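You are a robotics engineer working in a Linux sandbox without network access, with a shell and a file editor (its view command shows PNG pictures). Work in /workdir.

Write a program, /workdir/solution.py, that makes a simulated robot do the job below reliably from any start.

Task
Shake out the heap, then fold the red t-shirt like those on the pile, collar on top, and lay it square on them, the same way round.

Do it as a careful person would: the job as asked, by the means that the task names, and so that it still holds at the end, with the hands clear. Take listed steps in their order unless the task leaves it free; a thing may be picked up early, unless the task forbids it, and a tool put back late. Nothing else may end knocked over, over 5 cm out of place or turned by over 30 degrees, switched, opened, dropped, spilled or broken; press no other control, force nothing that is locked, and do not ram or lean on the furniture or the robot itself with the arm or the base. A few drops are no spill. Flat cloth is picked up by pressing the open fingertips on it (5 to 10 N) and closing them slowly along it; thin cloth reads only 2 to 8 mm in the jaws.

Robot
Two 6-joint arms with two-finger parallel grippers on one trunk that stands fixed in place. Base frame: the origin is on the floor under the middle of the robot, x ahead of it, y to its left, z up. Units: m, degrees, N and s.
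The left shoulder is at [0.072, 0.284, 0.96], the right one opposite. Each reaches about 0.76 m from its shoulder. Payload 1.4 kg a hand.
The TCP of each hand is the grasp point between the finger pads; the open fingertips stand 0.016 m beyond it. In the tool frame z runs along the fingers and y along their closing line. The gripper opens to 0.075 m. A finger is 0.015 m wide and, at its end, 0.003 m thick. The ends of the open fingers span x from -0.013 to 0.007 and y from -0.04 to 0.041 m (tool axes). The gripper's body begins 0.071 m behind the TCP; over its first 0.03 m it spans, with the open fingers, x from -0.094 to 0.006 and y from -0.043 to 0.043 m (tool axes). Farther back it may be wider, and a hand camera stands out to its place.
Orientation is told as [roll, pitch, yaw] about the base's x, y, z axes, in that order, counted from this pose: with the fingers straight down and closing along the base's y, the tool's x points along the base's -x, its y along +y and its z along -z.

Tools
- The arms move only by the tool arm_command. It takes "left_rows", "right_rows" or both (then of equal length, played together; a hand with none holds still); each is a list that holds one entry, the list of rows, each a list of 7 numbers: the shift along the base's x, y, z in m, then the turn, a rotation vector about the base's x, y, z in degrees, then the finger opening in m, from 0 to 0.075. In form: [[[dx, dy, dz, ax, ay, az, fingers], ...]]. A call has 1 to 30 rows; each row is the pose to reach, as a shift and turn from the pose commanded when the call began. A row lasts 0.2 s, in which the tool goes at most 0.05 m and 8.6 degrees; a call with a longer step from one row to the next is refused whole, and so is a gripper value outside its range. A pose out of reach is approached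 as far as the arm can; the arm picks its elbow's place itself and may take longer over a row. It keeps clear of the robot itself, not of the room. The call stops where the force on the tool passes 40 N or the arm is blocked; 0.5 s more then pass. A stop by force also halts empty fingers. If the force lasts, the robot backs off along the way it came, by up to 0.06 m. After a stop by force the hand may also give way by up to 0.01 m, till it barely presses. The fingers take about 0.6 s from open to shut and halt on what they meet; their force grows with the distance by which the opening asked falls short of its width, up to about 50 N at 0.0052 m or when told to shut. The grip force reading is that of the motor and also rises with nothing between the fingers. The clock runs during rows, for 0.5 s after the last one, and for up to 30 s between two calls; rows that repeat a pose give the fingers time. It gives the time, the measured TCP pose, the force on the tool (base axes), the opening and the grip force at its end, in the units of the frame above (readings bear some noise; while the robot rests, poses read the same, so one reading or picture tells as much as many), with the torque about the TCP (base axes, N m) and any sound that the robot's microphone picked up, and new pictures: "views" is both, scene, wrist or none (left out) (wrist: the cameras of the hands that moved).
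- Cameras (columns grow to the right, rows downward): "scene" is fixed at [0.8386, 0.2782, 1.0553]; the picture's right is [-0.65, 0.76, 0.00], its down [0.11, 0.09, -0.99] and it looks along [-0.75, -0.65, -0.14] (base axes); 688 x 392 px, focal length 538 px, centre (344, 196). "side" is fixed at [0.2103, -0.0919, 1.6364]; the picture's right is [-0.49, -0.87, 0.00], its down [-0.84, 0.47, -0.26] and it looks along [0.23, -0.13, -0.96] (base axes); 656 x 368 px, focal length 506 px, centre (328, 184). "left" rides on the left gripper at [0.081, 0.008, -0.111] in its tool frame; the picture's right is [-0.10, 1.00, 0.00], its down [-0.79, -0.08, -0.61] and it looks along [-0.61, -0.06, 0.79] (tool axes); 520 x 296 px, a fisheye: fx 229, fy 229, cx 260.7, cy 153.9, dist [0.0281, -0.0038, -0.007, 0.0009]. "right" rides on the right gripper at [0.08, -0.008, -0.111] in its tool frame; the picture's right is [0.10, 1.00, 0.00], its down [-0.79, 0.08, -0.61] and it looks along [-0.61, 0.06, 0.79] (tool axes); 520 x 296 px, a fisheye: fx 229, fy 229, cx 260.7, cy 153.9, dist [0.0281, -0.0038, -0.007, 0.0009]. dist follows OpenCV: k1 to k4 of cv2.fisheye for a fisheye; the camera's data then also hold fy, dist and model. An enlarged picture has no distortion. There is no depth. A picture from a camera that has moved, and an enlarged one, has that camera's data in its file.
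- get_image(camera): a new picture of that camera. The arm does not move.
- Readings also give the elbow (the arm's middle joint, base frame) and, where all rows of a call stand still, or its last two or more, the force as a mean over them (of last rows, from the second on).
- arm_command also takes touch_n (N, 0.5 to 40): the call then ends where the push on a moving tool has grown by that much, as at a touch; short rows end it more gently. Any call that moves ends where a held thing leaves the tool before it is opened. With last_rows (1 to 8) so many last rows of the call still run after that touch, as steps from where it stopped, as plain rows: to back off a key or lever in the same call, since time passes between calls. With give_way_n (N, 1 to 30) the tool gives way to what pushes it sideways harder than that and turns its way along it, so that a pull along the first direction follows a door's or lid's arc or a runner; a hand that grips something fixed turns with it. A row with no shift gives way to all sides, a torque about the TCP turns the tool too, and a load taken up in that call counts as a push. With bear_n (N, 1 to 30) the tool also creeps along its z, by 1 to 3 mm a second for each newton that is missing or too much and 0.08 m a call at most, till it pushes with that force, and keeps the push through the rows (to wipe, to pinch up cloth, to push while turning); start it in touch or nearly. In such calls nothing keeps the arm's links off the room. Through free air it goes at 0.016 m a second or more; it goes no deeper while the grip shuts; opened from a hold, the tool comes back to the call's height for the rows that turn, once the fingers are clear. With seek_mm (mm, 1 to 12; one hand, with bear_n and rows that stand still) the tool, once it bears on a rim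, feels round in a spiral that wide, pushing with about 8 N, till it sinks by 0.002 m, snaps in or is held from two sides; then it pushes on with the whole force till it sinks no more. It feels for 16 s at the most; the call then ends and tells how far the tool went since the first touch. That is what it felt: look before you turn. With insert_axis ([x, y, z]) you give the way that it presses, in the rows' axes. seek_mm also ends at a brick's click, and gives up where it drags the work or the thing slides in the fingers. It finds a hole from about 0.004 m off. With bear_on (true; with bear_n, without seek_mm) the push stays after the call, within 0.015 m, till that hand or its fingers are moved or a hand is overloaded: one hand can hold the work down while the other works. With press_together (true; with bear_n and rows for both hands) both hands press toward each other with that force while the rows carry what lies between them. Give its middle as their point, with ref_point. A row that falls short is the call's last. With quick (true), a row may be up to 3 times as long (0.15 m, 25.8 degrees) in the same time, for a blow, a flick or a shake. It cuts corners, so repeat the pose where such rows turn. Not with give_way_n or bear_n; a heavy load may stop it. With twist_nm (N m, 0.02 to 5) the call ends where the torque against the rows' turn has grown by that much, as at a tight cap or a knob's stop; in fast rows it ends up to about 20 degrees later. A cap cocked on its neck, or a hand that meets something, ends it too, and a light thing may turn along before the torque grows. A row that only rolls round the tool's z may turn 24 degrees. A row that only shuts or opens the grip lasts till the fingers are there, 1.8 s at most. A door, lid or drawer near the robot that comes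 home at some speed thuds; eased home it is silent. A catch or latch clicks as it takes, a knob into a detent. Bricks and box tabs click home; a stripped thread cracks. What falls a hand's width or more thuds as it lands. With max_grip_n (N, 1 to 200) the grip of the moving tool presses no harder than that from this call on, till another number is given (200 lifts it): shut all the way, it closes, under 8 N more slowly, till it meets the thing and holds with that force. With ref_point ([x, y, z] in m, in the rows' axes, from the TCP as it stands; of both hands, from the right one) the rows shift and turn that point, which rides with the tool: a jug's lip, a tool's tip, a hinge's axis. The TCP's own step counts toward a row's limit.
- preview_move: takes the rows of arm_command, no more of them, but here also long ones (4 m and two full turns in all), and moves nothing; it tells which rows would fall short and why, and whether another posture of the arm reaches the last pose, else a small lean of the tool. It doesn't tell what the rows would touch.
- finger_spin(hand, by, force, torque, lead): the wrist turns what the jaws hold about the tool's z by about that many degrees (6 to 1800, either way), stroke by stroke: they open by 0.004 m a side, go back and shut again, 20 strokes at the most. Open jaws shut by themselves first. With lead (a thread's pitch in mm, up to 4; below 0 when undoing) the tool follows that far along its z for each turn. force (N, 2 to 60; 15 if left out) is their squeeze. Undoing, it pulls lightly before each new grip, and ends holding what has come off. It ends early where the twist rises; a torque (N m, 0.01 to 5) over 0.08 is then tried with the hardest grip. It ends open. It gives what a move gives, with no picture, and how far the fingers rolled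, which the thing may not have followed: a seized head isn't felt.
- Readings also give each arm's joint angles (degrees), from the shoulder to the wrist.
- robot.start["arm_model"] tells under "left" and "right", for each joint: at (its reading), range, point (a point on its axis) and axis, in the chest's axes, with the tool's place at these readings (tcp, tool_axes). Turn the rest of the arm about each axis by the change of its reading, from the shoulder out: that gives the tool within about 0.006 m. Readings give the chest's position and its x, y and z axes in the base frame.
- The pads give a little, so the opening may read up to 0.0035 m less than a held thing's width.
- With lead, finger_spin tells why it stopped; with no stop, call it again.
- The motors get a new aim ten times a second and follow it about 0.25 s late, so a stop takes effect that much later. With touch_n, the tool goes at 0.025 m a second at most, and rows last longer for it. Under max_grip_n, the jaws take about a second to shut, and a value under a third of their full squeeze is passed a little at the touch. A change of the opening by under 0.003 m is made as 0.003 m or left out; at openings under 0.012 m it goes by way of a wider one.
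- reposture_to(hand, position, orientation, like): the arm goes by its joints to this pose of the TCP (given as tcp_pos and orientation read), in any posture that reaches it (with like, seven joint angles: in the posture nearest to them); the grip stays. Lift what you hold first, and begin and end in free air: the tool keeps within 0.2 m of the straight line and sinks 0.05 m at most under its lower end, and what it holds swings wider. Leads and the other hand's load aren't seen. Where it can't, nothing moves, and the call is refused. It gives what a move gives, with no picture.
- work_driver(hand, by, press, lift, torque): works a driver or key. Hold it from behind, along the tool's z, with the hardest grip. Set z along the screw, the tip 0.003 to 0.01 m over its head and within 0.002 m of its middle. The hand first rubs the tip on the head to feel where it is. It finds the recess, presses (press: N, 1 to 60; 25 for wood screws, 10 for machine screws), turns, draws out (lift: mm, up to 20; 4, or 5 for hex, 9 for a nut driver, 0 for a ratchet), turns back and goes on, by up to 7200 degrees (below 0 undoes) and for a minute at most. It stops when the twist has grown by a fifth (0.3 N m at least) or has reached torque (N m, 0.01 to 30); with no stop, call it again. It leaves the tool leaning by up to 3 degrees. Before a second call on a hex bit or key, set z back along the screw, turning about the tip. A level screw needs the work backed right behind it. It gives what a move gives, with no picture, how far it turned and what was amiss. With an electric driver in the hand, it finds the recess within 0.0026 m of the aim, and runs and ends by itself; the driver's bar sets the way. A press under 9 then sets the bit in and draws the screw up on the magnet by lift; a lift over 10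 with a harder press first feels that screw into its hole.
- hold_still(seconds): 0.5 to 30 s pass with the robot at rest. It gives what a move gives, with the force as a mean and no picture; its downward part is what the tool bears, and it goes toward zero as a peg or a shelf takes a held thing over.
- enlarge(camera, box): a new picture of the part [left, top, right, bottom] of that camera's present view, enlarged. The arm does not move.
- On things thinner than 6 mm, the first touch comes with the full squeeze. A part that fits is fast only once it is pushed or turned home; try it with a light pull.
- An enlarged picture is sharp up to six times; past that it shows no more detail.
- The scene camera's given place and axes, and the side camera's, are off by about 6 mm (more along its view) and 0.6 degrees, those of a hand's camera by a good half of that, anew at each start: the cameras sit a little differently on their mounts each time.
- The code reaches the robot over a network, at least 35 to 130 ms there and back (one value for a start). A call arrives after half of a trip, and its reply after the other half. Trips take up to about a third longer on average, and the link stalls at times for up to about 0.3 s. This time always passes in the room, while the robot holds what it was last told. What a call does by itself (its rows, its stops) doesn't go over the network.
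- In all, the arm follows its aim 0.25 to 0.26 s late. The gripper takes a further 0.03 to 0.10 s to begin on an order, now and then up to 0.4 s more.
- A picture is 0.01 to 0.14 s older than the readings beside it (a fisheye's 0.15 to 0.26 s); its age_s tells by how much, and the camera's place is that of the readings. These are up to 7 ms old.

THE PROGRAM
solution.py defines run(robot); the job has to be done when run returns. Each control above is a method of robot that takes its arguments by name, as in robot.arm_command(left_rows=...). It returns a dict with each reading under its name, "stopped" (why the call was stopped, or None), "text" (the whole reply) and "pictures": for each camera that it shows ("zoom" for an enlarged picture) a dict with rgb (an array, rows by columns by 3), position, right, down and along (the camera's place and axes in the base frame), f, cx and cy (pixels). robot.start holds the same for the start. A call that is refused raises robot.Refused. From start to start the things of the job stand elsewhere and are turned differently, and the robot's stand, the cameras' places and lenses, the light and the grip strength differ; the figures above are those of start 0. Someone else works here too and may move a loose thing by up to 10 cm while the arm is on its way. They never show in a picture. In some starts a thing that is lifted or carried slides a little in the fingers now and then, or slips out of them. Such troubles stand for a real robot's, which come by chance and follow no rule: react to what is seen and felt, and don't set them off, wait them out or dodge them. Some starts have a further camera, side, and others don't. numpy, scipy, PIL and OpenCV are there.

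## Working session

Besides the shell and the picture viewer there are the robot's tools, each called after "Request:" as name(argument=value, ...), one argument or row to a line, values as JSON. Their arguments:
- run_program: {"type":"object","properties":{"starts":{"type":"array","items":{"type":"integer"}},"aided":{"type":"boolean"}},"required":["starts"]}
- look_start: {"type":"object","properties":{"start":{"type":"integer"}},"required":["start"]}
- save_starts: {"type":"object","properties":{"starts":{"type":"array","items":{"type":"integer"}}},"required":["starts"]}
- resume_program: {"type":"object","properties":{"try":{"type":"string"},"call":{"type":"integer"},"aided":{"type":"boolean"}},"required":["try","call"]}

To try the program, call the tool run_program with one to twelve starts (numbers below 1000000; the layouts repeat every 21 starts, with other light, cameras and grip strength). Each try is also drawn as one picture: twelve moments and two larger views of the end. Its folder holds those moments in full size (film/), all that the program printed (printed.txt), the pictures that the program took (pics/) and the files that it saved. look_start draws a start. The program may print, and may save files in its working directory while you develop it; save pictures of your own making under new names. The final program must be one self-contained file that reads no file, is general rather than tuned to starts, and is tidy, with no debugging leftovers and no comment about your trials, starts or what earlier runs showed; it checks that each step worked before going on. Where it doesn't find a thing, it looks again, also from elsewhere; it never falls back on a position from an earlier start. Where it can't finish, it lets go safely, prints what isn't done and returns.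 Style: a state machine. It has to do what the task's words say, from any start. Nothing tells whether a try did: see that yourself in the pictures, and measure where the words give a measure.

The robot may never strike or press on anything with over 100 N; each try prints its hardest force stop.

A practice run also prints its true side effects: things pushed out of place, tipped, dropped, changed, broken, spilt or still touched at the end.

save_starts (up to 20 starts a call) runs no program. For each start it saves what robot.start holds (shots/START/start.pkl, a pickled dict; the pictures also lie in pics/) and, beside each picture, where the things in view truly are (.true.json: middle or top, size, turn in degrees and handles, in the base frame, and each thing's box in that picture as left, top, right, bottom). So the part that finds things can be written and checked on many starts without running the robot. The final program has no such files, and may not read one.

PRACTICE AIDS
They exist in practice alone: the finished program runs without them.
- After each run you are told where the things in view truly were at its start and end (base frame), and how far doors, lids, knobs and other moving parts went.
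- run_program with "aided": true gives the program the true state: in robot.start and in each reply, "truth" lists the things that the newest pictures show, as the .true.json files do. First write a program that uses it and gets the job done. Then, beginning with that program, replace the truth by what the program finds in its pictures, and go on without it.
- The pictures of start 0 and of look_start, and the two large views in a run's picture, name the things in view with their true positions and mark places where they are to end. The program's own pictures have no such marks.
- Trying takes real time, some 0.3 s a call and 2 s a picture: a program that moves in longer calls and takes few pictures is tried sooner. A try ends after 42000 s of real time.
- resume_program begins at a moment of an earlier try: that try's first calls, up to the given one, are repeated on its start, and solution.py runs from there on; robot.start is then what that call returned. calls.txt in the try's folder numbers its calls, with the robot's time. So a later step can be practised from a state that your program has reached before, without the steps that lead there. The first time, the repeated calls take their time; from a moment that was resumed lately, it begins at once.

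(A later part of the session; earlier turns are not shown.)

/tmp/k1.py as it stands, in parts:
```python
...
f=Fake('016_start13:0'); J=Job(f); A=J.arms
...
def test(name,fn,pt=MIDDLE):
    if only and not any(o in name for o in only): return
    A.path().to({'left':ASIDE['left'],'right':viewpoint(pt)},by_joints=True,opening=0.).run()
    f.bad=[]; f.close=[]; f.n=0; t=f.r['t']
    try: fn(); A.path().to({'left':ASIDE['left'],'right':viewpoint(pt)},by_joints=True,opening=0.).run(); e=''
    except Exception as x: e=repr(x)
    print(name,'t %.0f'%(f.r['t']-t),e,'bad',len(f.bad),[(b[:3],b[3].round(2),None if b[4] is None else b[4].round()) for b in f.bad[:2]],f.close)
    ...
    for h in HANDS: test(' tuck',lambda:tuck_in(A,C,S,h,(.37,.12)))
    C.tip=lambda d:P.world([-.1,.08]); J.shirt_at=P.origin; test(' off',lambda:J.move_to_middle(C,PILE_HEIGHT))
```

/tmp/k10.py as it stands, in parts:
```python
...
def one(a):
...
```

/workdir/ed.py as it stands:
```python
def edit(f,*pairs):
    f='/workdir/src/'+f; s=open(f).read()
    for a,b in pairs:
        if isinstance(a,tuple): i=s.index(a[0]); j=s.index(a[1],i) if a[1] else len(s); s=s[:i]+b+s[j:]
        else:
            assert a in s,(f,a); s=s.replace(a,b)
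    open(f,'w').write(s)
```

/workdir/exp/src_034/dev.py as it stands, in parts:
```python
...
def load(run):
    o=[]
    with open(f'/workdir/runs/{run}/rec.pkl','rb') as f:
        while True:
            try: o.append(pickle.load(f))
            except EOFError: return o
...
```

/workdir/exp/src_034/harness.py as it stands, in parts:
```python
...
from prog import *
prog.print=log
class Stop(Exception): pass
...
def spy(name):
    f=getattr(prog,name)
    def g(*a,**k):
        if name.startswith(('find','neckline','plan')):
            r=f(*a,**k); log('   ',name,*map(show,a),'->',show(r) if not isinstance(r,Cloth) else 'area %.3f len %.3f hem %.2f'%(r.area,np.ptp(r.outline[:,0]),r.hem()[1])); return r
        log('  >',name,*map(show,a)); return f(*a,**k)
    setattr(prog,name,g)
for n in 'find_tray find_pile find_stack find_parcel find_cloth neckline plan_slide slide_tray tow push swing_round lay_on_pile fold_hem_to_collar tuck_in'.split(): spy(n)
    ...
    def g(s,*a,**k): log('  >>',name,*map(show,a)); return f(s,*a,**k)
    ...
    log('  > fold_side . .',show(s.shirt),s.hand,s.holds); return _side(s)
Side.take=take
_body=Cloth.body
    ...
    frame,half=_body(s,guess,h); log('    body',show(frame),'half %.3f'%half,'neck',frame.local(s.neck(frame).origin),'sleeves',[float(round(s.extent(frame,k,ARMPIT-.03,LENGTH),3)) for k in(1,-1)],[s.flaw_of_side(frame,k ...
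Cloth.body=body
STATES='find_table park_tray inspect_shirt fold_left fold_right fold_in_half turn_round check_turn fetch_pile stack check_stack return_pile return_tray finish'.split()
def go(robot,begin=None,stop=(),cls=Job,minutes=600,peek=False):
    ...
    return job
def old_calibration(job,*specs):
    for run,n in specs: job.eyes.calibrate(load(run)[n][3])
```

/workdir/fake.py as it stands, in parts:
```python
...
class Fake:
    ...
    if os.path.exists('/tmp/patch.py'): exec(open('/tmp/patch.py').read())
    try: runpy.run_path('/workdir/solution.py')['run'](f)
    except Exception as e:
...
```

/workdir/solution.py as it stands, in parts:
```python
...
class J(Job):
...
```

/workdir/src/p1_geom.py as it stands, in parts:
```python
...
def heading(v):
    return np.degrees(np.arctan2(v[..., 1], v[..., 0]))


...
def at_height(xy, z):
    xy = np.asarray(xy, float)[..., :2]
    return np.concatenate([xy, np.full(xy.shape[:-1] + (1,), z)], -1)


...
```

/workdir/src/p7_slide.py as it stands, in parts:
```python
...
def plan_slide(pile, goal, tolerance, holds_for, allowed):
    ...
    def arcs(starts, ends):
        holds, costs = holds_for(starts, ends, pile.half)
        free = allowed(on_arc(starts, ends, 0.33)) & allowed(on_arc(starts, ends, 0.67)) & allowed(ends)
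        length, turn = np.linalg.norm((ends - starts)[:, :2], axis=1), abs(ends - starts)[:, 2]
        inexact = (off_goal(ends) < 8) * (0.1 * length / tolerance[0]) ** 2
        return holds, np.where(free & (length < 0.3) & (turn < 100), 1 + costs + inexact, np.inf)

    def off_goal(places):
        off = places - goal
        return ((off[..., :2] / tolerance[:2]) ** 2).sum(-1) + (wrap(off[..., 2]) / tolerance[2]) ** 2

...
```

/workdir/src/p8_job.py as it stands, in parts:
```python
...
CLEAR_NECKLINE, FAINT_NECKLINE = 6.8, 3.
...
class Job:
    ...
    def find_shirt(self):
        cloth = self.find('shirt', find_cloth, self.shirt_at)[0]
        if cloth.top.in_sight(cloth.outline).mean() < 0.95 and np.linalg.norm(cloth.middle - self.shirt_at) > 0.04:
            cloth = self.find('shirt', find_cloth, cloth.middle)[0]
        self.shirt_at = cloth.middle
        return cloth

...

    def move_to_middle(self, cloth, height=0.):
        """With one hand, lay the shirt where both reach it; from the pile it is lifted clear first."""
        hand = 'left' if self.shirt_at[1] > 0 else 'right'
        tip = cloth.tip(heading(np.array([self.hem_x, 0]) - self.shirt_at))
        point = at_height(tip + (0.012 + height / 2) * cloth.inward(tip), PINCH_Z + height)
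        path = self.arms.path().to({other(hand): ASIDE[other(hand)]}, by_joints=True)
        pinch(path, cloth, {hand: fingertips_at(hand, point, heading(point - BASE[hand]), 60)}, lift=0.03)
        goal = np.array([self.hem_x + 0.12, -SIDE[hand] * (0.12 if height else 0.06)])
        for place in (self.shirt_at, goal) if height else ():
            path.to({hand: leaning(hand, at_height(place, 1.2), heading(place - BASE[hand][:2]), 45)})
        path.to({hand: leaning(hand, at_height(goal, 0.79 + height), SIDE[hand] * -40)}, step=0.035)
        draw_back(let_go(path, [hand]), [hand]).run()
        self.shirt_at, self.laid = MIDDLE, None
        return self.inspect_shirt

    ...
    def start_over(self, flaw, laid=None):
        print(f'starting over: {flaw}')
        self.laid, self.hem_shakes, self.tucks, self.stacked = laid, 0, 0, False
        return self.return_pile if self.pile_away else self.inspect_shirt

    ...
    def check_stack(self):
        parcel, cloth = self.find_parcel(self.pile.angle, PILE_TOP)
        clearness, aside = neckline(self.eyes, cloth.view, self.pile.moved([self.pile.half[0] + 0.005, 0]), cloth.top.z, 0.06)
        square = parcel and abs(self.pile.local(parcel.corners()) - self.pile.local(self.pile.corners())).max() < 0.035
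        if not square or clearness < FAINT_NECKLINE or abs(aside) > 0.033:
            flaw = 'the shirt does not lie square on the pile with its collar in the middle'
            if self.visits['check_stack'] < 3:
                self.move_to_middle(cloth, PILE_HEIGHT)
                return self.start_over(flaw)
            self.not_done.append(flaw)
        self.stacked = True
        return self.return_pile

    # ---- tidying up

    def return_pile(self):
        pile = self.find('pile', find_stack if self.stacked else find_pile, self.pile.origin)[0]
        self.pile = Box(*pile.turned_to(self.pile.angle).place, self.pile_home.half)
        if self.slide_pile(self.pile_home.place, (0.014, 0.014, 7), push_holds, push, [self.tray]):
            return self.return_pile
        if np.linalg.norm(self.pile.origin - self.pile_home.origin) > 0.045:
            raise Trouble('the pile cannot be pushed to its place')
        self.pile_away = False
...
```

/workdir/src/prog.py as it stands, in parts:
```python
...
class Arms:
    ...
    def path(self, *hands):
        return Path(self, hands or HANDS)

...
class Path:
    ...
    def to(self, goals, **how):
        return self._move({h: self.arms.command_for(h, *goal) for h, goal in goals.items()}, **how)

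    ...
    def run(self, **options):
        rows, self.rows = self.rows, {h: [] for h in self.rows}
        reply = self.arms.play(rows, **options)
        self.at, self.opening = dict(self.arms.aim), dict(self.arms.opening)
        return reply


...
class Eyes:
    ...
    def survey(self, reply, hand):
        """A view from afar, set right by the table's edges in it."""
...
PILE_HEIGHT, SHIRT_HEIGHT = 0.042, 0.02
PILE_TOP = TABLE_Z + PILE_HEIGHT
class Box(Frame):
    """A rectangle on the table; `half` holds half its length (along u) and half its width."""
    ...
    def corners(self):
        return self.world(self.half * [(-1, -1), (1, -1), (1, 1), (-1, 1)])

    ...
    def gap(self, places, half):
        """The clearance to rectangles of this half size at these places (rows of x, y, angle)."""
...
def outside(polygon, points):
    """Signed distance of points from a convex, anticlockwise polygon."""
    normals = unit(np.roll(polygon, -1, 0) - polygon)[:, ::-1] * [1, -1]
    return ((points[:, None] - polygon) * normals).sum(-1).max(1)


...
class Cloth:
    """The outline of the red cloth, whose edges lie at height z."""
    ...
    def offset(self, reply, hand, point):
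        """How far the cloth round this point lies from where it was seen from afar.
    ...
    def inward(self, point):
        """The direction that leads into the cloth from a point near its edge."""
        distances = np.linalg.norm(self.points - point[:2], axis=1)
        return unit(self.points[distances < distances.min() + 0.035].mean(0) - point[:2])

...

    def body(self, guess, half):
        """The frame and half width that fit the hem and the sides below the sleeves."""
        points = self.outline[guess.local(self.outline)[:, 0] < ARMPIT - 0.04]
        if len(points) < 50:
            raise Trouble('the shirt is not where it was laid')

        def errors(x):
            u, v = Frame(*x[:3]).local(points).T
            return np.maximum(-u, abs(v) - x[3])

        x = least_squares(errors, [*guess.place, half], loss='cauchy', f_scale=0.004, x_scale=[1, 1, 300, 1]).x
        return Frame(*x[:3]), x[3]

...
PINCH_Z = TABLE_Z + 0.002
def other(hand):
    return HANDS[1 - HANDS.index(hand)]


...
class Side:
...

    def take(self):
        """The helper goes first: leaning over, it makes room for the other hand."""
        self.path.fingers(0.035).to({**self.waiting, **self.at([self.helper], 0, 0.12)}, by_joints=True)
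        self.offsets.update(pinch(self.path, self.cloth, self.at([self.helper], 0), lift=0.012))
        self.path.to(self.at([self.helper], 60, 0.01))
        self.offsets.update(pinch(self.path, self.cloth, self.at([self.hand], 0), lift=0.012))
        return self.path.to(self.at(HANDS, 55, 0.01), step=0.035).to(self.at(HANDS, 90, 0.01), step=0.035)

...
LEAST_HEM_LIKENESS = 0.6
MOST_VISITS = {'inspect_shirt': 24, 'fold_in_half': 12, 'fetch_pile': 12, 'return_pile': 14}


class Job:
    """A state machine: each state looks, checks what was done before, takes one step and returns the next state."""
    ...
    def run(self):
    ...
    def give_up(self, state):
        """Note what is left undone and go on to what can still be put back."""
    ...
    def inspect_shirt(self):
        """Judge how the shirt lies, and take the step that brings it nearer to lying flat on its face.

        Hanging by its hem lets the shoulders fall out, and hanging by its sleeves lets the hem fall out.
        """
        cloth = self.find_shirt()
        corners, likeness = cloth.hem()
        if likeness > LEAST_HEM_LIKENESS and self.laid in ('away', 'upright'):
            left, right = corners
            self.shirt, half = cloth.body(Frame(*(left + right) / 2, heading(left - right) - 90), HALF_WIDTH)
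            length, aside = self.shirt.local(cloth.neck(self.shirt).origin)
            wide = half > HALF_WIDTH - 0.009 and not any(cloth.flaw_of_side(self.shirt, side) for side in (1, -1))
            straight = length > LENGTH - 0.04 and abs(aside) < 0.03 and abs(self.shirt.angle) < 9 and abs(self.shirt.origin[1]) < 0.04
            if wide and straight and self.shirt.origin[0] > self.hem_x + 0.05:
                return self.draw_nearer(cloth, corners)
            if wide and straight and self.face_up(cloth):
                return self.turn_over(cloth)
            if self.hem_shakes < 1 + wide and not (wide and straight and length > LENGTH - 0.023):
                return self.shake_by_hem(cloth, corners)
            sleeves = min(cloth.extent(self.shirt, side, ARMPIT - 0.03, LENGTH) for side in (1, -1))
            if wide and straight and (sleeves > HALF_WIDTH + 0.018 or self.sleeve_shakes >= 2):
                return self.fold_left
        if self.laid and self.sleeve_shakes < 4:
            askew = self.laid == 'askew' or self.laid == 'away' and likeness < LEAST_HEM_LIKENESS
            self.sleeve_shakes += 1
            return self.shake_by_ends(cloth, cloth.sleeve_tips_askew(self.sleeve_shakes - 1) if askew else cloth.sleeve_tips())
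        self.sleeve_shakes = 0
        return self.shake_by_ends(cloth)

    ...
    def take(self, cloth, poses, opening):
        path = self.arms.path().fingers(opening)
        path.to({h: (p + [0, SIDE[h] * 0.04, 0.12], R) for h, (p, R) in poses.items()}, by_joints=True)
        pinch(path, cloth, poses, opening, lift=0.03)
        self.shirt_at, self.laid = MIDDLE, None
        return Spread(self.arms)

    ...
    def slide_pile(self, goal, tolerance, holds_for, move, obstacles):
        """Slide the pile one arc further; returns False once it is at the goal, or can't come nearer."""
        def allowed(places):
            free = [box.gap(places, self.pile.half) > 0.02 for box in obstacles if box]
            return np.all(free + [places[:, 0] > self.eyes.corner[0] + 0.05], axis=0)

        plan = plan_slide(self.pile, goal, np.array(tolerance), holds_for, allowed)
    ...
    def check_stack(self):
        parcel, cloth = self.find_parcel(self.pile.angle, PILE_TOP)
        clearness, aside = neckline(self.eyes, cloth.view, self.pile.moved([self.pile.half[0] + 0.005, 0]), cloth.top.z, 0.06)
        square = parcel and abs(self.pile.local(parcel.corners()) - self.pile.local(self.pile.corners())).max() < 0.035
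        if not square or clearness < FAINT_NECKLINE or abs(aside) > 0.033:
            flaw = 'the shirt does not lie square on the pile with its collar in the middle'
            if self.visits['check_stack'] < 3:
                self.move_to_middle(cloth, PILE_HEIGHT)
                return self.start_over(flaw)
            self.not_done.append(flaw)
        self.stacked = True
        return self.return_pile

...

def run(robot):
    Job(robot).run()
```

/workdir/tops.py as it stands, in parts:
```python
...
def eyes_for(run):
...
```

```bash
cd /workdir; grep -n "def body_gap" -A10 coll.py; cat > /tmp/k11.py <<'E'
import sys; sys.path.insert(0,'/tmp')
import k10; from k10 import *
o=k10.plan_slide
def ps(pile,goal,*a):
    r=o(pile,goal,*a); print('  ',pile.place,'->',r and r[1],r and r[0],f.close); return r
k10.plan_slide=ps
for a in sys.argv[1:]:
    a=eval(a); print(a,np.round(H[a[0]],3)); print(one(a))
E
python3 /tmp/k11.py 15,2 9,0 9,2 11,3 2,0
```

```text
27:def body_gap(h,p,R):
28-    B=np.array([[a+s*(b-a) for s in np.linspace(0,1,7)] for a,b in skeleton(h,p,R)[1:]])
29-    d=np.stack([np.maximum(B[...,0]-.165,0),np.maximum(np.maximum(B[...,2]-.851,.826-B[...,2]),0)],-1); return (np.linalg.norm(d,axis=-1)-np.array([.047,.038,.025,.007,.018,.014])[:,None]).min()
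(15, 2) [ 0.534 -0.721 18.   ]
   [ 0.441 -0.217  0.289] -> [  0.465  -0.51  -11.737] [ -0.009   0.086 -90.    180.   ] []
   [  0.46   -0.5   -14.974] -> [ 0.521 -0.687 27.823] [ -0.046   0.086 -90.      0.   ] []
   [ 0.567 -0.676 60.619] -> [ 0.622 -0.7   24.248] [  0.046   0.086 -90.      0.   ] []
   [ 0.635 -0.696 27.972] -> None None []
(15, 3, np.float64(0.10538555903367354), np.float64(7.384644157534325), 0)
(9, 0) [  0.624  -0.702 -24.   ]
   [ 0.409 -0.233  3.168] -> [  0.416  -0.481 -35.821] [ -0.002   0.086 -90.    180.   ] []
   [  0.414  -0.489 -32.593] -> [  0.416  -0.481 -35.821] [ -0.038  -0.086  90.    180.   ] []
   [  0.403  -0.48  -36.475] -> [  0.485  -0.428 -63.55 ] [-0.046 -0.086 90.     0.   ] []
   [  0.504  -0.429 -64.307] -> [  0.597  -0.677 -37.646] [-0.104  0.018 -0.     0.   ] []
   [  0.584  -0.734 -30.815] -> [  0.629  -0.744 -24.875] [-0.104 -0.028  0.     0.   ] []
   [  0.647  -0.739 -27.791] -> None None []
(9, 5, np.float64(0.04066896100464185), np.float64(-8.790964247692159), 0)
(9, 2) [  0.624  -0.702 -24.   ]
   [ 0.447 -0.217 -0.173] -> [  0.416  -0.481 -35.821] [  0.004   0.086 -90.    180.   ] []
   [  0.385  -0.49  -31.7  ] -> [  0.431  -0.427 -36.126] [ -0.012  -0.086  90.    180.   ] []
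   [  0.435  -0.424 -43.63 ] -> [  0.589  -0.676 -38.211] [-0.104  0.028 -0.     0.   ] []
   [  0.616  -0.644 -20.101] -> [  0.655  -0.674 -18.811] [-0.104  0.028 -0.     0.   ] []
   [  0.665  -0.667 -22.7  ] -> None None []
(9, 4, np.float64(0.0540791317419782), np.float64(5.058976126163998), 0)
(11, 3) [ 0.682 -0.698  4.   ]
   [ 0.423 -0.239 -7.796] -> [ 0.516 -0.473  5.214] [ -0.045   0.086 -90.    180.   ] []
   [ 0.513 -0.443 10.833] -> [ 0.594 -0.699 17.483] [ -0.009   0.086 -90.      0.   ] []
   [ 0.64  -0.702 26.31 ] -> None None []
(11, 2, np.float64(0.0412337295166459), np.float64(25.82251012869085), 0)
(2, 0) [  0.556  -0.815 -31.   ]
   [ 0.455 -0.218 -0.475] -> [ 0.452 -0.477 13.226] [  0.002   0.086 -90.    180.   ] []
   [ 0.463 -0.459 20.923] -> [  0.42   -0.729 -13.928] [  0.039   0.086 -90.      0.   ] []
   [  0.444  -0.732 -21.749] -> [  0.555  -0.814 -31.079] [-0.104  0.028 -0.     0.   ] []
   [  0.576  -0.821 -27.822] -> None None ['call 71 arm 0.494@0 body 0.001@15r']
(2, 3, np.float64(0.008895305689282838), np.float64(2.4142845470948373), 10)
```

```bash
cd /workdir; cat > /tmp/e35c.py <<'E'
import sys; sys.path.insert(0,'/workdir')
from ed import edit
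edit('p7_slide.py',
 ("""        inexact = (off_goal(ends) < 8) * (0.1 * length / tolerance[0]) ** 2
""","""        inexact = (0.08 * length * (1 + turn / 30) / (tolerance[0] + 0.12 * np.linalg.norm((ends - goal)[:, :2], axis=1))) ** 2
"""))
E
cat >> /tmp/k10.py <<'E'
  a=np.array([x[1:4] for x in R]); print('mean pushes %.2f'%a[:,0].mean(),'>30mm',(a[:,1]>.03).sum(),'>45mm',(a[:,1]>.045).sum(),'>20deg',(abs(a[:,2])>20).sum(),'of',len(a))
E
S=10 python3 /tmp/k10.py | tail -1; python3 /tmp/e35c.py; python3 build.py;  S=10 python3 /tmp/k10.py | cut -c1-150 | tail -21
```

```text
mean pushes 3.12 >30mm 13 >45mm 9 >20deg 2 of 200
0 0.3 [ 0.47 -0.65  2.  ] pushes [3, 2, 2, 2, 2, 3, 3, 3, 2, 3] off [8, 2, 20, 18, 7, 19, 3, 20, 15, 5] [1, 1, -2, 2, 6, 0, -2, 5, 5, 5] bad [0, 0, 0,
1 0.25 [ 0.47 -0.74 20.  ] pushes [3, 4, 4, 3, 3, 3, 3, 3, 3, 3] off [7, 4, 11, 6, 15, 15, 8, 2, 12, 13] [1, 3, -5, 0, 1, 5, -9, 0, -6, -1] bad [0, 0,
2 0.25 [  0.56  -0.82 -31.  ] pushes [5, 3, 4, 5, 4, 4, 4, 4, 4, 4] off [9, 26, 7, 16, 10, 18, 18, 17, 12, 13] [1, -4, -2, 2, 6, 2, 0, -2, 2, 4] bad [
3 0.25 [ 0.56 -0.79 27.  ] pushes [3, 4, 3, 3, 5, 5, 4, 3, 4, 3] off [17, 3, 6, 13, 8, 32, 18, 24, 13, 13] [2, 4, -7, 0, -3, -2, 5, 6, 9, 0] bad [0, 0
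4 0.35 [ 0.56 -0.78 20.  ] pushes [3, 3, 3, 3, 3, 3, 3, 3, 3, 3] off [15, 22, 21, 5, 8, 2, 22, 8, 4, 6] [-1, -1, 8, 3, -3, -8, -2, 5, -3, -1] bad [0, 
5 0.3 [ 0.5  -0.76 28.  ] pushes [3, 3, 3, 3, 3, 3, 3, 3, 3, 4] off [20, 9, 10, 2, 9, 7, 4, 11, 17, 8] [1, 4, -6, 1, -5, -8, 7, 3, -4, -1] bad [0, 0, 
6 0.3 [ 0.52 -0.76 17.  ] pushes [4, 4, 3, 5, 3, 3, 3, 3, 4, 3] off [7, 13, 9, 19, 25, 17, 5, 11, 8, 13] [-1, 2, 1, -1, 0, 3, 2, 4, 0, 2] bad [0, 0, 0
7 0.2 [  0.46  -0.75 -11.  ] pushes [3, 3, 3, 3, 3, 3, 3, 3, 3, 3] off [10, 22, 26, 13, 10, 8, 7, 10, 9, 26] [7, 4, 3, 6, -3, 1, 2, -3, 4, 2] bad [0, 
8 0.2 [  0.4   -0.65 -20.  ] pushes [3, 3, 3, 3, 3, 4, 3, 3, 4, 3] off [28, 11, 21, 10, 3, 13, 9, 6, 10, 23] [6, 0, -6, -7, 5, 2, 0, -6, -1, 1] bad [0
9 0.25 [  0.62  -0.7  -24.  ] pushes [5, 4, 5, 3, 3, 5, 4, 3, 3, 3] off [42, 20, 3, 9, 9, 17, 11, 6, 12, 8] [-5, 1, 4, -2, -4, 0, 3, 2, 2, 7] bad [10,
10 0.35 [ 0.55 -0.8  -7.  ] pushes [3, 3, 3, 4, 4, 3, 3, 4, 3, 3] off [25, 12, 9, 38, 13, 6, 12, 14, 7, 19] [5, 3, 0, 7, 8, 2, 1, 4, 6, 4] bad [0, 10,
11 0.3 [ 0.68 -0.7   4.  ] pushes [3, 3, 3, 3, 3, 3, 4, 3, 3, 4] off [11, 16, 26, 20, 11, 14, 20, 8, 17, 14] [7, 1, 1, 23, 2, 2, 7, -1, 9, -4] bad [0,
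12 0.2 [ 0.44 -0.66 22.  ] pushes [3, 3, 3, 3, 3, 3, 4, 4, 3, 3] off [4, 8, 9, 8, 21, 18, 14, 9, 12, 17] [5, 4, -1, 3, 1, 5, 2, 3, 2, 0] bad [0, 0, 0,
13 0.25 [ 0.57 -0.63 21.  ] pushes [3, 3, 3, 3, 1, 3, 4, 4, 3, 4] off [15, 13, 16, 7, 218, 15, 13, 6, 28, 15] [-3, 0, 1, 5, 12, 3, -4, 0, -3, -1] bad 
14 0.2 [  0.46  -0.72 -15.  ] pushes [3, 3, 3, 3, 4, 4, 3, 3, 3, 4] off [12, 9, 6, 23, 14, 9, 3, 12, 7, 17] [-2, 8, 2, 1, 3, 0, -4, 2, 3, 3] bad [0, 0
15 0.2 [ 0.53 -0.72 18.  ] pushes [3, 4, 3, 4, 3, 4, 3, 3, 3, 4] off [10, 22, 17, 20, 6, 13, 19, 3, 19, 5] [3, -6, -3, -5, 4, 4, -2, -2, -4, -4] bad [
16 0.25 [ 0.58 -0.82 30.51] pushes [3, 4, 3, 4, 4, 3, 4, 4, 4, 4] off [13, 15, 26, 3, 28, 23, 14, 14, 24, 10] [1, -2, 4, 5, 2, 6, 0, 1, -2, 2] bad [0,
17 0.25 [ 0.41 -0.74 -7.01] pushes [3, 3, 3, 3, 3, 4, 3, 3, 3, 5] off [12, 6, 20, 11, 19, 15, 11, 11, 6, 4] [0, 0, 1, 2, 3, 2, -3, 1, -1, -1] bad [0, 
19 0.25 [ 0.52 -0.75 13.03] pushes [3, 4, 3, 3, 3, 4, 3, 4, 3, 3] off [12, 7, 4, 14, 21, 8, 25, 6, 12, 5] [4, 2, -2, 2, 3, -3, -5, 0, 1, -2] bad [0, 0
20 0.3 [  0.6   -0.74 -10.55] pushes [3, 4, 4, 3, 3, 3, 3, 3, 3, 3] off [17, 4, 8, 5, 16, 11, 17, 10, 14, 5] [3, 0, -1, 1, 4, 7, 4, 6, 3, 9] bad [0, 0
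mean pushes 3.31 >30mm 4 >45mm 1 >20deg 1 of 200
```

```bash
cd /workdir; cat src/dev.py; cat build.py; cat smoke.py; cat tops.py
```

```text
import sys,time,pickle,re,os
sys.path.insert(0,'/workdir/src')
import numpy as np, cv2
np.set_printoptions(precision=3,suppress=True,linewidth=200)
def log(*a):
    with open('log.txt','a') as f: print(*a,file=f)
def start_no(): return int(re.search(r'start(\d+)',os.getcwd()).group(1))
class Rec:
    """Dev wrapper: logs and keeps every reply."""
    def __init__(s,robot):
        s._r=robot; s.start=robot.start; s.Refused=robot.Refused; s.n=0; s.T={}; s.job=None; s.dump('start',{},robot.start)
    def dump(s,name,kw,r):
        for t in r.get('truth',[]): s.T[t['name']]=t
        with open('rec.pkl','ab') as f: pickle.dump((s.n,name,kw,r),f)
    def __getattr__(s,name):
        def call(**kw):
            t=time.time(); r=getattr(s._r,name)(**kw); s.n+=1; s.dump(name,kw,r)
            if name=='arm_command':
                extra=[l for l in r['text'].split('\n') if l and not l.startswith(('t:','left_','right_','chest','left joint','right joint'))]
                o=f"#{s.n} t{r['t']:.1f} {time.time()-t:.0f}s"
                for h in('left','right'):
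                    if h+'_rows' in kw: o+=f" | {h[0]} {np.array(r[h+'_tcp_pos'])} F{np.array(r[h+'_force']).round().astype(int)} w{r[h+'_gripper_width']*1000:.1f} g{r[h+'_grip_force']:.0f}"
                log(o,r['stopped'] or '',*extra)
                for t in r.get('truth',[]):
                    if not kw.get('views'): break
                    if t['name'].startswith('red'): log('     truth red',t.get('centre'),t.get('own_corners'),t.get('neck'),t.get('lies_open'),t.get('top_z'))
                    else: log('     truth',t['name'][:13],t.get('centre'),t.get('yaw'),t.get('tilt'))
            return r
        return call
def load(run):
    o=[]
    with open(f'/workdir/runs/{run}/rec.pkl','rb') as f:
        while True:
            try: o.append(pickle.load(f))
            except EOFError: return o
def picture(top): return (np.clip(top.rgb[::-1,::-1,::-1],0,1.4)*180).astype(np.uint8).copy()
def px(top,p): return (np.array(top.rgb.shape[1::-1])-1-((np.asarray(p)[...,:2]-top.origin)/top.cell)[...,::-1]).round().astype(np.int32)
def sheet(ims,cols,out='/workdir/view/a.jpg'):
    H=max(i.shape[0] for i in ims); W=max(i.shape[1] for i in ims); ims=[np.pad(i,((0,H-i.shape[0]),(0,W-i.shape[1]),(0,0))) for i in ims]
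    while len(ims)%cols: ims.append(np.zeros_like(ims[0]))
    cv2.imwrite(out,np.vstack([np.hstack(ims[i:i+cols]) for i in range(0,len(ims),cols)]))
import glob
open('/workdir/src/prog.py','w').write(''.join(open(f).read() for f in sorted(glob.glob('/workdir/src/p[0-9]_*.py'))))
"""smoke.py RUN : runs each state of a recorded run once on the kinematic fake with the recorded pictures"""
import sys,os; sys.path.insert(0,'/workdir'); os.makedirs('/tmp/fake_start1',exist_ok=True); os.chdir('/tmp/fake_start1')
from fake import *
from tops import eyes_for
R=sys.argv[1]; L=load(R); txt=open(f'/workdir/runs/{R}/log.txt').read().split('\n')
f=Fake(R+':0'); job=Job(f); E,_,_=eyes_for(R); E.robot=f; job.eyes=E; job.arms.joint_errors=E.joint_errors
_off=Cloth.offset; aims={}; n=0
for l in txt:
    if l.startswith('#'): n=int(l[1:].split()[0])
    m=re.match(r'\s+offset (\w+)',l)
    if m: aims.setdefault(m[1],[]).append(n)
def offset(s,reply,hand,point):
    k=next((k for k in aims[hand] if cur[0]<k<=cur[1]),None)
    if k is None: return np.zeros(2)
    try: return _off(s,L[k][3],hand,point)
    except Trouble as t: print('     offset:',t); return np.zeros(2)
Cloth.offset=offset
def stretch(s,most): s.half_span=min(most,.22)
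Spread.stretch=stretch
states=[(l.split()[1],int(l.split()[3])) for l in txt if l.startswith('==')]
for (st,n),(nxt,m) in zip(states[1:],states[2:]+[('',len(L))]):
    cur=n,m; views=[k for k in range(n+1,min(m+1,len(L))) if L[k][1]=='arm_command' and 'right' in L[k][3].get('pictures',{}) and L[k][3]['right_tcp_pos'][2]>1.2]
    zooms=[L[k][3] for k in range(n+1,min(m+1,len(L))) if L[k][1]=='enlarge']
    def look(point): return E.survey(L[views.pop(0) if len(views)>1 else views[0]][3],'right')
    job.look=look
    if zooms: f.enlarge=lambda **k:zooms.pop(0) if len(zooms)>1 else zooms[0]
    else: E.enlarged=lambda v,p:v
    if zooms and 'enlarged' in E.__dict__: del E.enlarged
    job.arms.path().to({'left':ASIDE['left'],'right':viewpoint(MIDDLE)},by_joints=True,opening=0.).run(); f.bad=[]; f.close=[]; job.visits[st]+=1
    try: r=getattr(job,st)(); r=r and r.__name__
    except Trouble as t: r='Trouble '+str(t)
    print(st,n,'->',r,'' if r==nxt else f'(was {nxt})',f.bad[:1] or '',f.close[:2] or '')
"""tops.py RUN[:calls] ... [-w half] : top views of the surveys around the red cloth -> view/a.jpg"""
import sys,os; sys.path.insert(0,'/workdir/src')
from dev import *
from prog import *
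def eyes_for(run):
    E=Eyes(None); L=load(run)
    if L[0][3]['t']>1: B=load(os.environ.get('BASE','031')+run[3:]); E.calibrate(B[0][3]); E.calibrate(B[1][3]); return E,L,0
    E.calibrate(L[0][3]); k=0
    for n,_,kw,r in L[1:]:
        if not r.get('pictures'): continue
        ok=E.corner is not None; E.calibrate(r); k=n
        if ok: break
    return E,L,k
def surveys(run,calls=None):
    E,L,k=eyes_for(run); S=[(n,r) for n,name,_,r in L if n>k and name=='arm_command' and 'right' in r.get('pictures',{})]
    if calls: S=[s for c in calls for s in([S[c]] if c<0 else [s for s in S if s[0]==c])]
    for n,r in S: yield n,E,E.survey(r,'right')
if __name__=='__main__':
    a=sys.argv[1:]; o=dict(w=.3,c=6,z=CLOTH_Z,p=.0025)
    while a[0].startswith('-'): o[a[0][1]]=float(a[1]); a=a[2:]
    ims=[]
    for spec in a:
        run,*c=spec.split(':')
        for n,E,v in surveys(run,c and [int(x) for x in c[0].split(',')]):
            cl=find_cloth(E,v); x,y=(cl.points.min(0)+cl.points.max(0))/2 if cl else (.5,0); w=o['w']
            im=picture(E.top(v,o['z'],(x-w,x+w,y-w,y+w),o['p'])); cv2.putText(im,f"{run.replace('_start',':')} #{n} {x:.2f},{y:.2f}",(2,11),0,.38,(255,0,0),1); ims.append(im)
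    if os.path.exists('view/a.jpg'): os.remove('view/a.jpg')
    sheet(ims,int(o['c']))
```

```bash
cd /workdir; cat > /tmp/e35d.py <<'E'
import sys; sys.path.insert(0,'/workdir')
from ed import edit
edit('p8_job.py',
 ("""            free = [box.gap(places, self.pile.half) > 0.02 for box in obstacles if box]
            return np.all(free + [places[:, 0] > self.eyes.corner[0] + 0.05], axis=0)
""","""            return room(places) > min(room(self.pile.place) - 0.005, 0.03)
"""),
 ("""        def allowed(places):
""","""        def room(places):
            gaps = [box.gap(places, self.pile.half) for box in obstacles if box]
            return np.min(gaps + [places[..., 0] - self.eyes.corner[0] - 0.02], axis=0)

        def allowed(places):
"""),
 ("MOST_VISITS = {'inspect_shirt': 24, 'fold_in_half': 12, 'fetch_pile': 12, 'return_pile': 14}",
  "MOST_VISITS = {'inspect_shirt': 24, 'fold_in_half': 12, 'fetch_pile': 12, 'return_pile': 14}\nLAST_RESTART, LAST_SHAKE = 520, 800  # s on the robot's clock"),
 ("""        if self.laid and self.sleeve_shakes < 4:
""","""        if self.arms.reply['t'] > LAST_SHAKE:
            return self.give_up(self.inspect_shirt)
        if self.laid and self.sleeve_shakes < 4:
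"""),
 ("if self.visits['check_stack'] < 3:","if self.arms.reply['t'] < LAST_RESTART:"),
)
E
python3 /tmp/e35d.py; python3 build.py
cat > build_dev.py <<'E'
"""build_dev.py TAIL : solution.py = program + logging harness in one file"""
import sys,re
prog=open('/workdir/src/prog.py').read().replace("def run(robot):\n    Job(robot).run()\n","")
dev=open('/workdir/src/dev.py').read(); dev=dev[:dev.index('def load(')].replace("sys.path.insert(0,'/workdir/src')\n","")
h=open('/workdir/src/harness.py').read(); h=h[h.index('prog.print=log'):h.index('def old_calibration')]
h=h.replace('prog.print=log','print=log').replace('getattr(prog,name)','globals()[name]').replace('setattr(prog,name,g)','globals()[name]=g')
for a,b in(('def offset(','def _spy_offset('),('Cloth.offset=offset','Cloth.offset=_spy_offset'),('def take(','def _spy_take('),('Side.take=take','Side.take=_spy_take'),('def body(','def _spy_body('),('Cloth.body=body','Cloth.body=_spy_body')): h=h.replace(a,b)
open('/workdir/solution.py','w').write(prog+dev+h+sys.argv[1].replace('\\n','\n')+'\n')
E
python3 build_dev.py 'def run(robot):\n    go(robot,minutes=160)'; python3 -c "
import runpy; g=runpy.run_path('/workdir/solution.py'); print(g['run'])"; grep -n "workdir\|import" solution.py; BASE=034 python3 smoke.py 034_start135 2>&1 | tail -32 | cut -c1-170
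```

```text
<function run at 0x7f9527ccaf20>
2:from collections import Counter
4:import cv2
5:import numpy as np
6:from scipy.ndimage import map_coordinates
7:from scipy.optimize import least_squares
8:from scipy.spatial.transform import Rotation
1789:import sys,time,pickle,re,os
1790:import numpy as np, cv2
1880:        import traceback; log(traceback.format_exc()); print('CRASH')
inspect_shirt 18 -> inspect_shirt   
inspect_shirt 27 -> fold_left   
fold_left 29 -> fold_right   
fold_right 37 -> fold_in_half   
fold_in_half 45 -> turn_round   
turn_round 50 -> check_turn   
check_turn 56 -> fetch_pile   
fetch_pile 57 -> fetch_pile   
fetch_pile 62 -> fetch_pile   
fetch_pile 65 -> fetch_pile   
fetch_pile 68 -> stack   
stack 69 -> check_stack   
starting over: the shirt does not lie square on the pile with its collar in the middle
check_stack 75 -> return_pile   
return_pile 77 -> Trouble the pile is not to be seen (was return_pile)  
return_pile 81 -> Trouble the pile is not to be seen (was return_pile)  
return_pile 85 -> Trouble the pile is not to be seen (was return_pile)  
return_pile 89 -> Trouble the pile is not to be seen (was return_pile)  
return_pile 93 -> Trouble the pile is not to be seen (was return_pile)  
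return_pile 95 -> Trouble the pile is not to be seen (was return_pile)  
return_pile 97 -> Trouble the pile is not to be seen (was return_pile)  
return_pile 99 -> Trouble the pile is not to be seen (was return_pile)  
return_pile 101 -> Trouble the pile is not to be seen (was return_pile)  
return_pile 103 -> Trouble the pile is not to be seen (was return_pile)  
return_pile 105 -> Trouble the pile is not to be seen (was return_pile)  
return_pile 107 -> Trouble the pile is not to be seen (was return_pile)  
return_pile 109 -> Trouble the pile is not to be seen (was return_pile)  
return_pile 111 -> Trouble the pile is not to be seen (was return_tray)  
return_tray 113 -> return_tray   
return_tray 117 -> return_tray   
return_tray 121 -> finish   
finish 122 -> None (was )  
```

```bash
cd /workdir; cat > /tmp/e35e.py <<'E'
import sys; sys.path.insert(0,'/workdir')
from ed import edit
edit('p8_job.py',
 ("""                self.move_to_middle(cloth, PILE_HEIGHT)
                return self.start_over(flaw)
""","""                return self.take_off
"""),
 ("""    # ---- tidying up
""","""    def take_off(self):
        \"\"\"Take a badly laid shirt off the pile again.\"\"\"
        cloth = self.find_shirt()
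        if outside(self.pile.corners(), cloth.outline).min() > 0.01 and outside(self.pile.corners(), cloth.middle[None]) > 0:
            return self.start_over('the shirt did not lie square on the pile')
        self.move_to_middle(Cloth(self.eyes, cloth.view, PILE_TOP), lifted=True)
        return self.take_off

    # ---- tidying up
"""),
 (("    def move_to_middle","        path = self.arms.path().to({other(hand)"),
'''    def move_to_middle(self, cloth, lifted=False):
        """With one hand, lay the shirt where both reach it; from the pile it is lifted clear first."""
        hand = 'left' if self.shirt_at[1] > 0 else 'right'
        tip = cloth.tip(heading(np.array([self.hem_x, 0]) - self.shirt_at))
        point = tip + (0.033 if lifted else 0.012) * cloth.inward(tip)
        point = at_height(point, PINCH_Z + PILE_HEIGHT * (lifted and outside(self.pile.corners(), point[None])[0] < 0.01))
'''),
 ("(0.12 if height else 0.06)","(0.12 if lifted else 0.06)"),
 ("(self.shirt_at, goal) if height else ()","(self.shirt_at, goal) if lifted else ()"),
 ("at_height(goal, 0.79 + height)","at_height(goal, 0.83 if lifted else 0.79)"),
 (("        if not square or clearness","        self.stacked = True"),
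"""        if not square or clearness < FAINT_NECKLINE or abs(aside) > 0.033:
            if self.arms.reply['t'] < LAST_RESTART:
                return self.take_off
            self.not_done.append('the shirt does not lie square on the pile with its collar in the middle')
"""),
)
s=open('/workdir/src/harness.py').read().replace('check_stack return_pile','check_stack take_off return_pile'); open('/workdir/src/harness.py','w').write(s)
s=open('/tmp/k1.py').read().replace("J.shirt_at=P.origin; test(' off',lambda:J.move_to_middle(C,PILE_HEIGHT))","J.shirt_at=P.origin; J.pile=P; test(' off',lambda:J.move_to_middle(C,True))"); open('/tmp/k1.py','w').write(s)
E
python3 /tmp/e35e.py; python3 build.py; python3 /tmp/k1.py off tuck| sort | uniq -c; BASE=034 python3 - <<'E' 2>&1 | tail -12 | cut -c1-200
import sys,os; sys.path.insert(0,'/workdir'); os.makedirs('/tmp/fake_start1',exist_ok=True); os.chdir('/tmp/fake_start1')
from fake import *
from tops import eyes_for
R='034_start135'; L=load(R)
f=Fake(R+':0'); job=Job(f); E,_,_=eyes_for(R); E.robot=f; job.eyes=E; job.arms.joint_errors=E.joint_errors
Cloth.offset=lambda *a:np.zeros(2)
job.pile=Box(.435,-.225,2,[.104,.087]); job.shirt_at=job.pile.origin; job.pile_away=True
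for n in(76,57):
    job.look=lambda p:E.survey(L[n][3],'right')
    print(job.take_off().__name__,f.bad,f.close)
E
python3 build_dev.py 'def run(robot):\n    go(robot,minutes=160)'; mkdir -p exp/src_035; cp src/p*.py src/harness.py solution.py exp/src_035/
```

```text
      5  off t 21  bad 0 [] []
      5  tuck t 14  bad 0 [] []
      1  tuck t 15  bad 0 [] []
      4  tuck t 16  bad 0 [] []
      2 hem_x 0.295
      1 hem_x 0.315
      1 hem_x 0.365
      1 hem_x 0.39
take_off [] []
starting over: the shirt did not lie square on the pile
return_pile [] []
```

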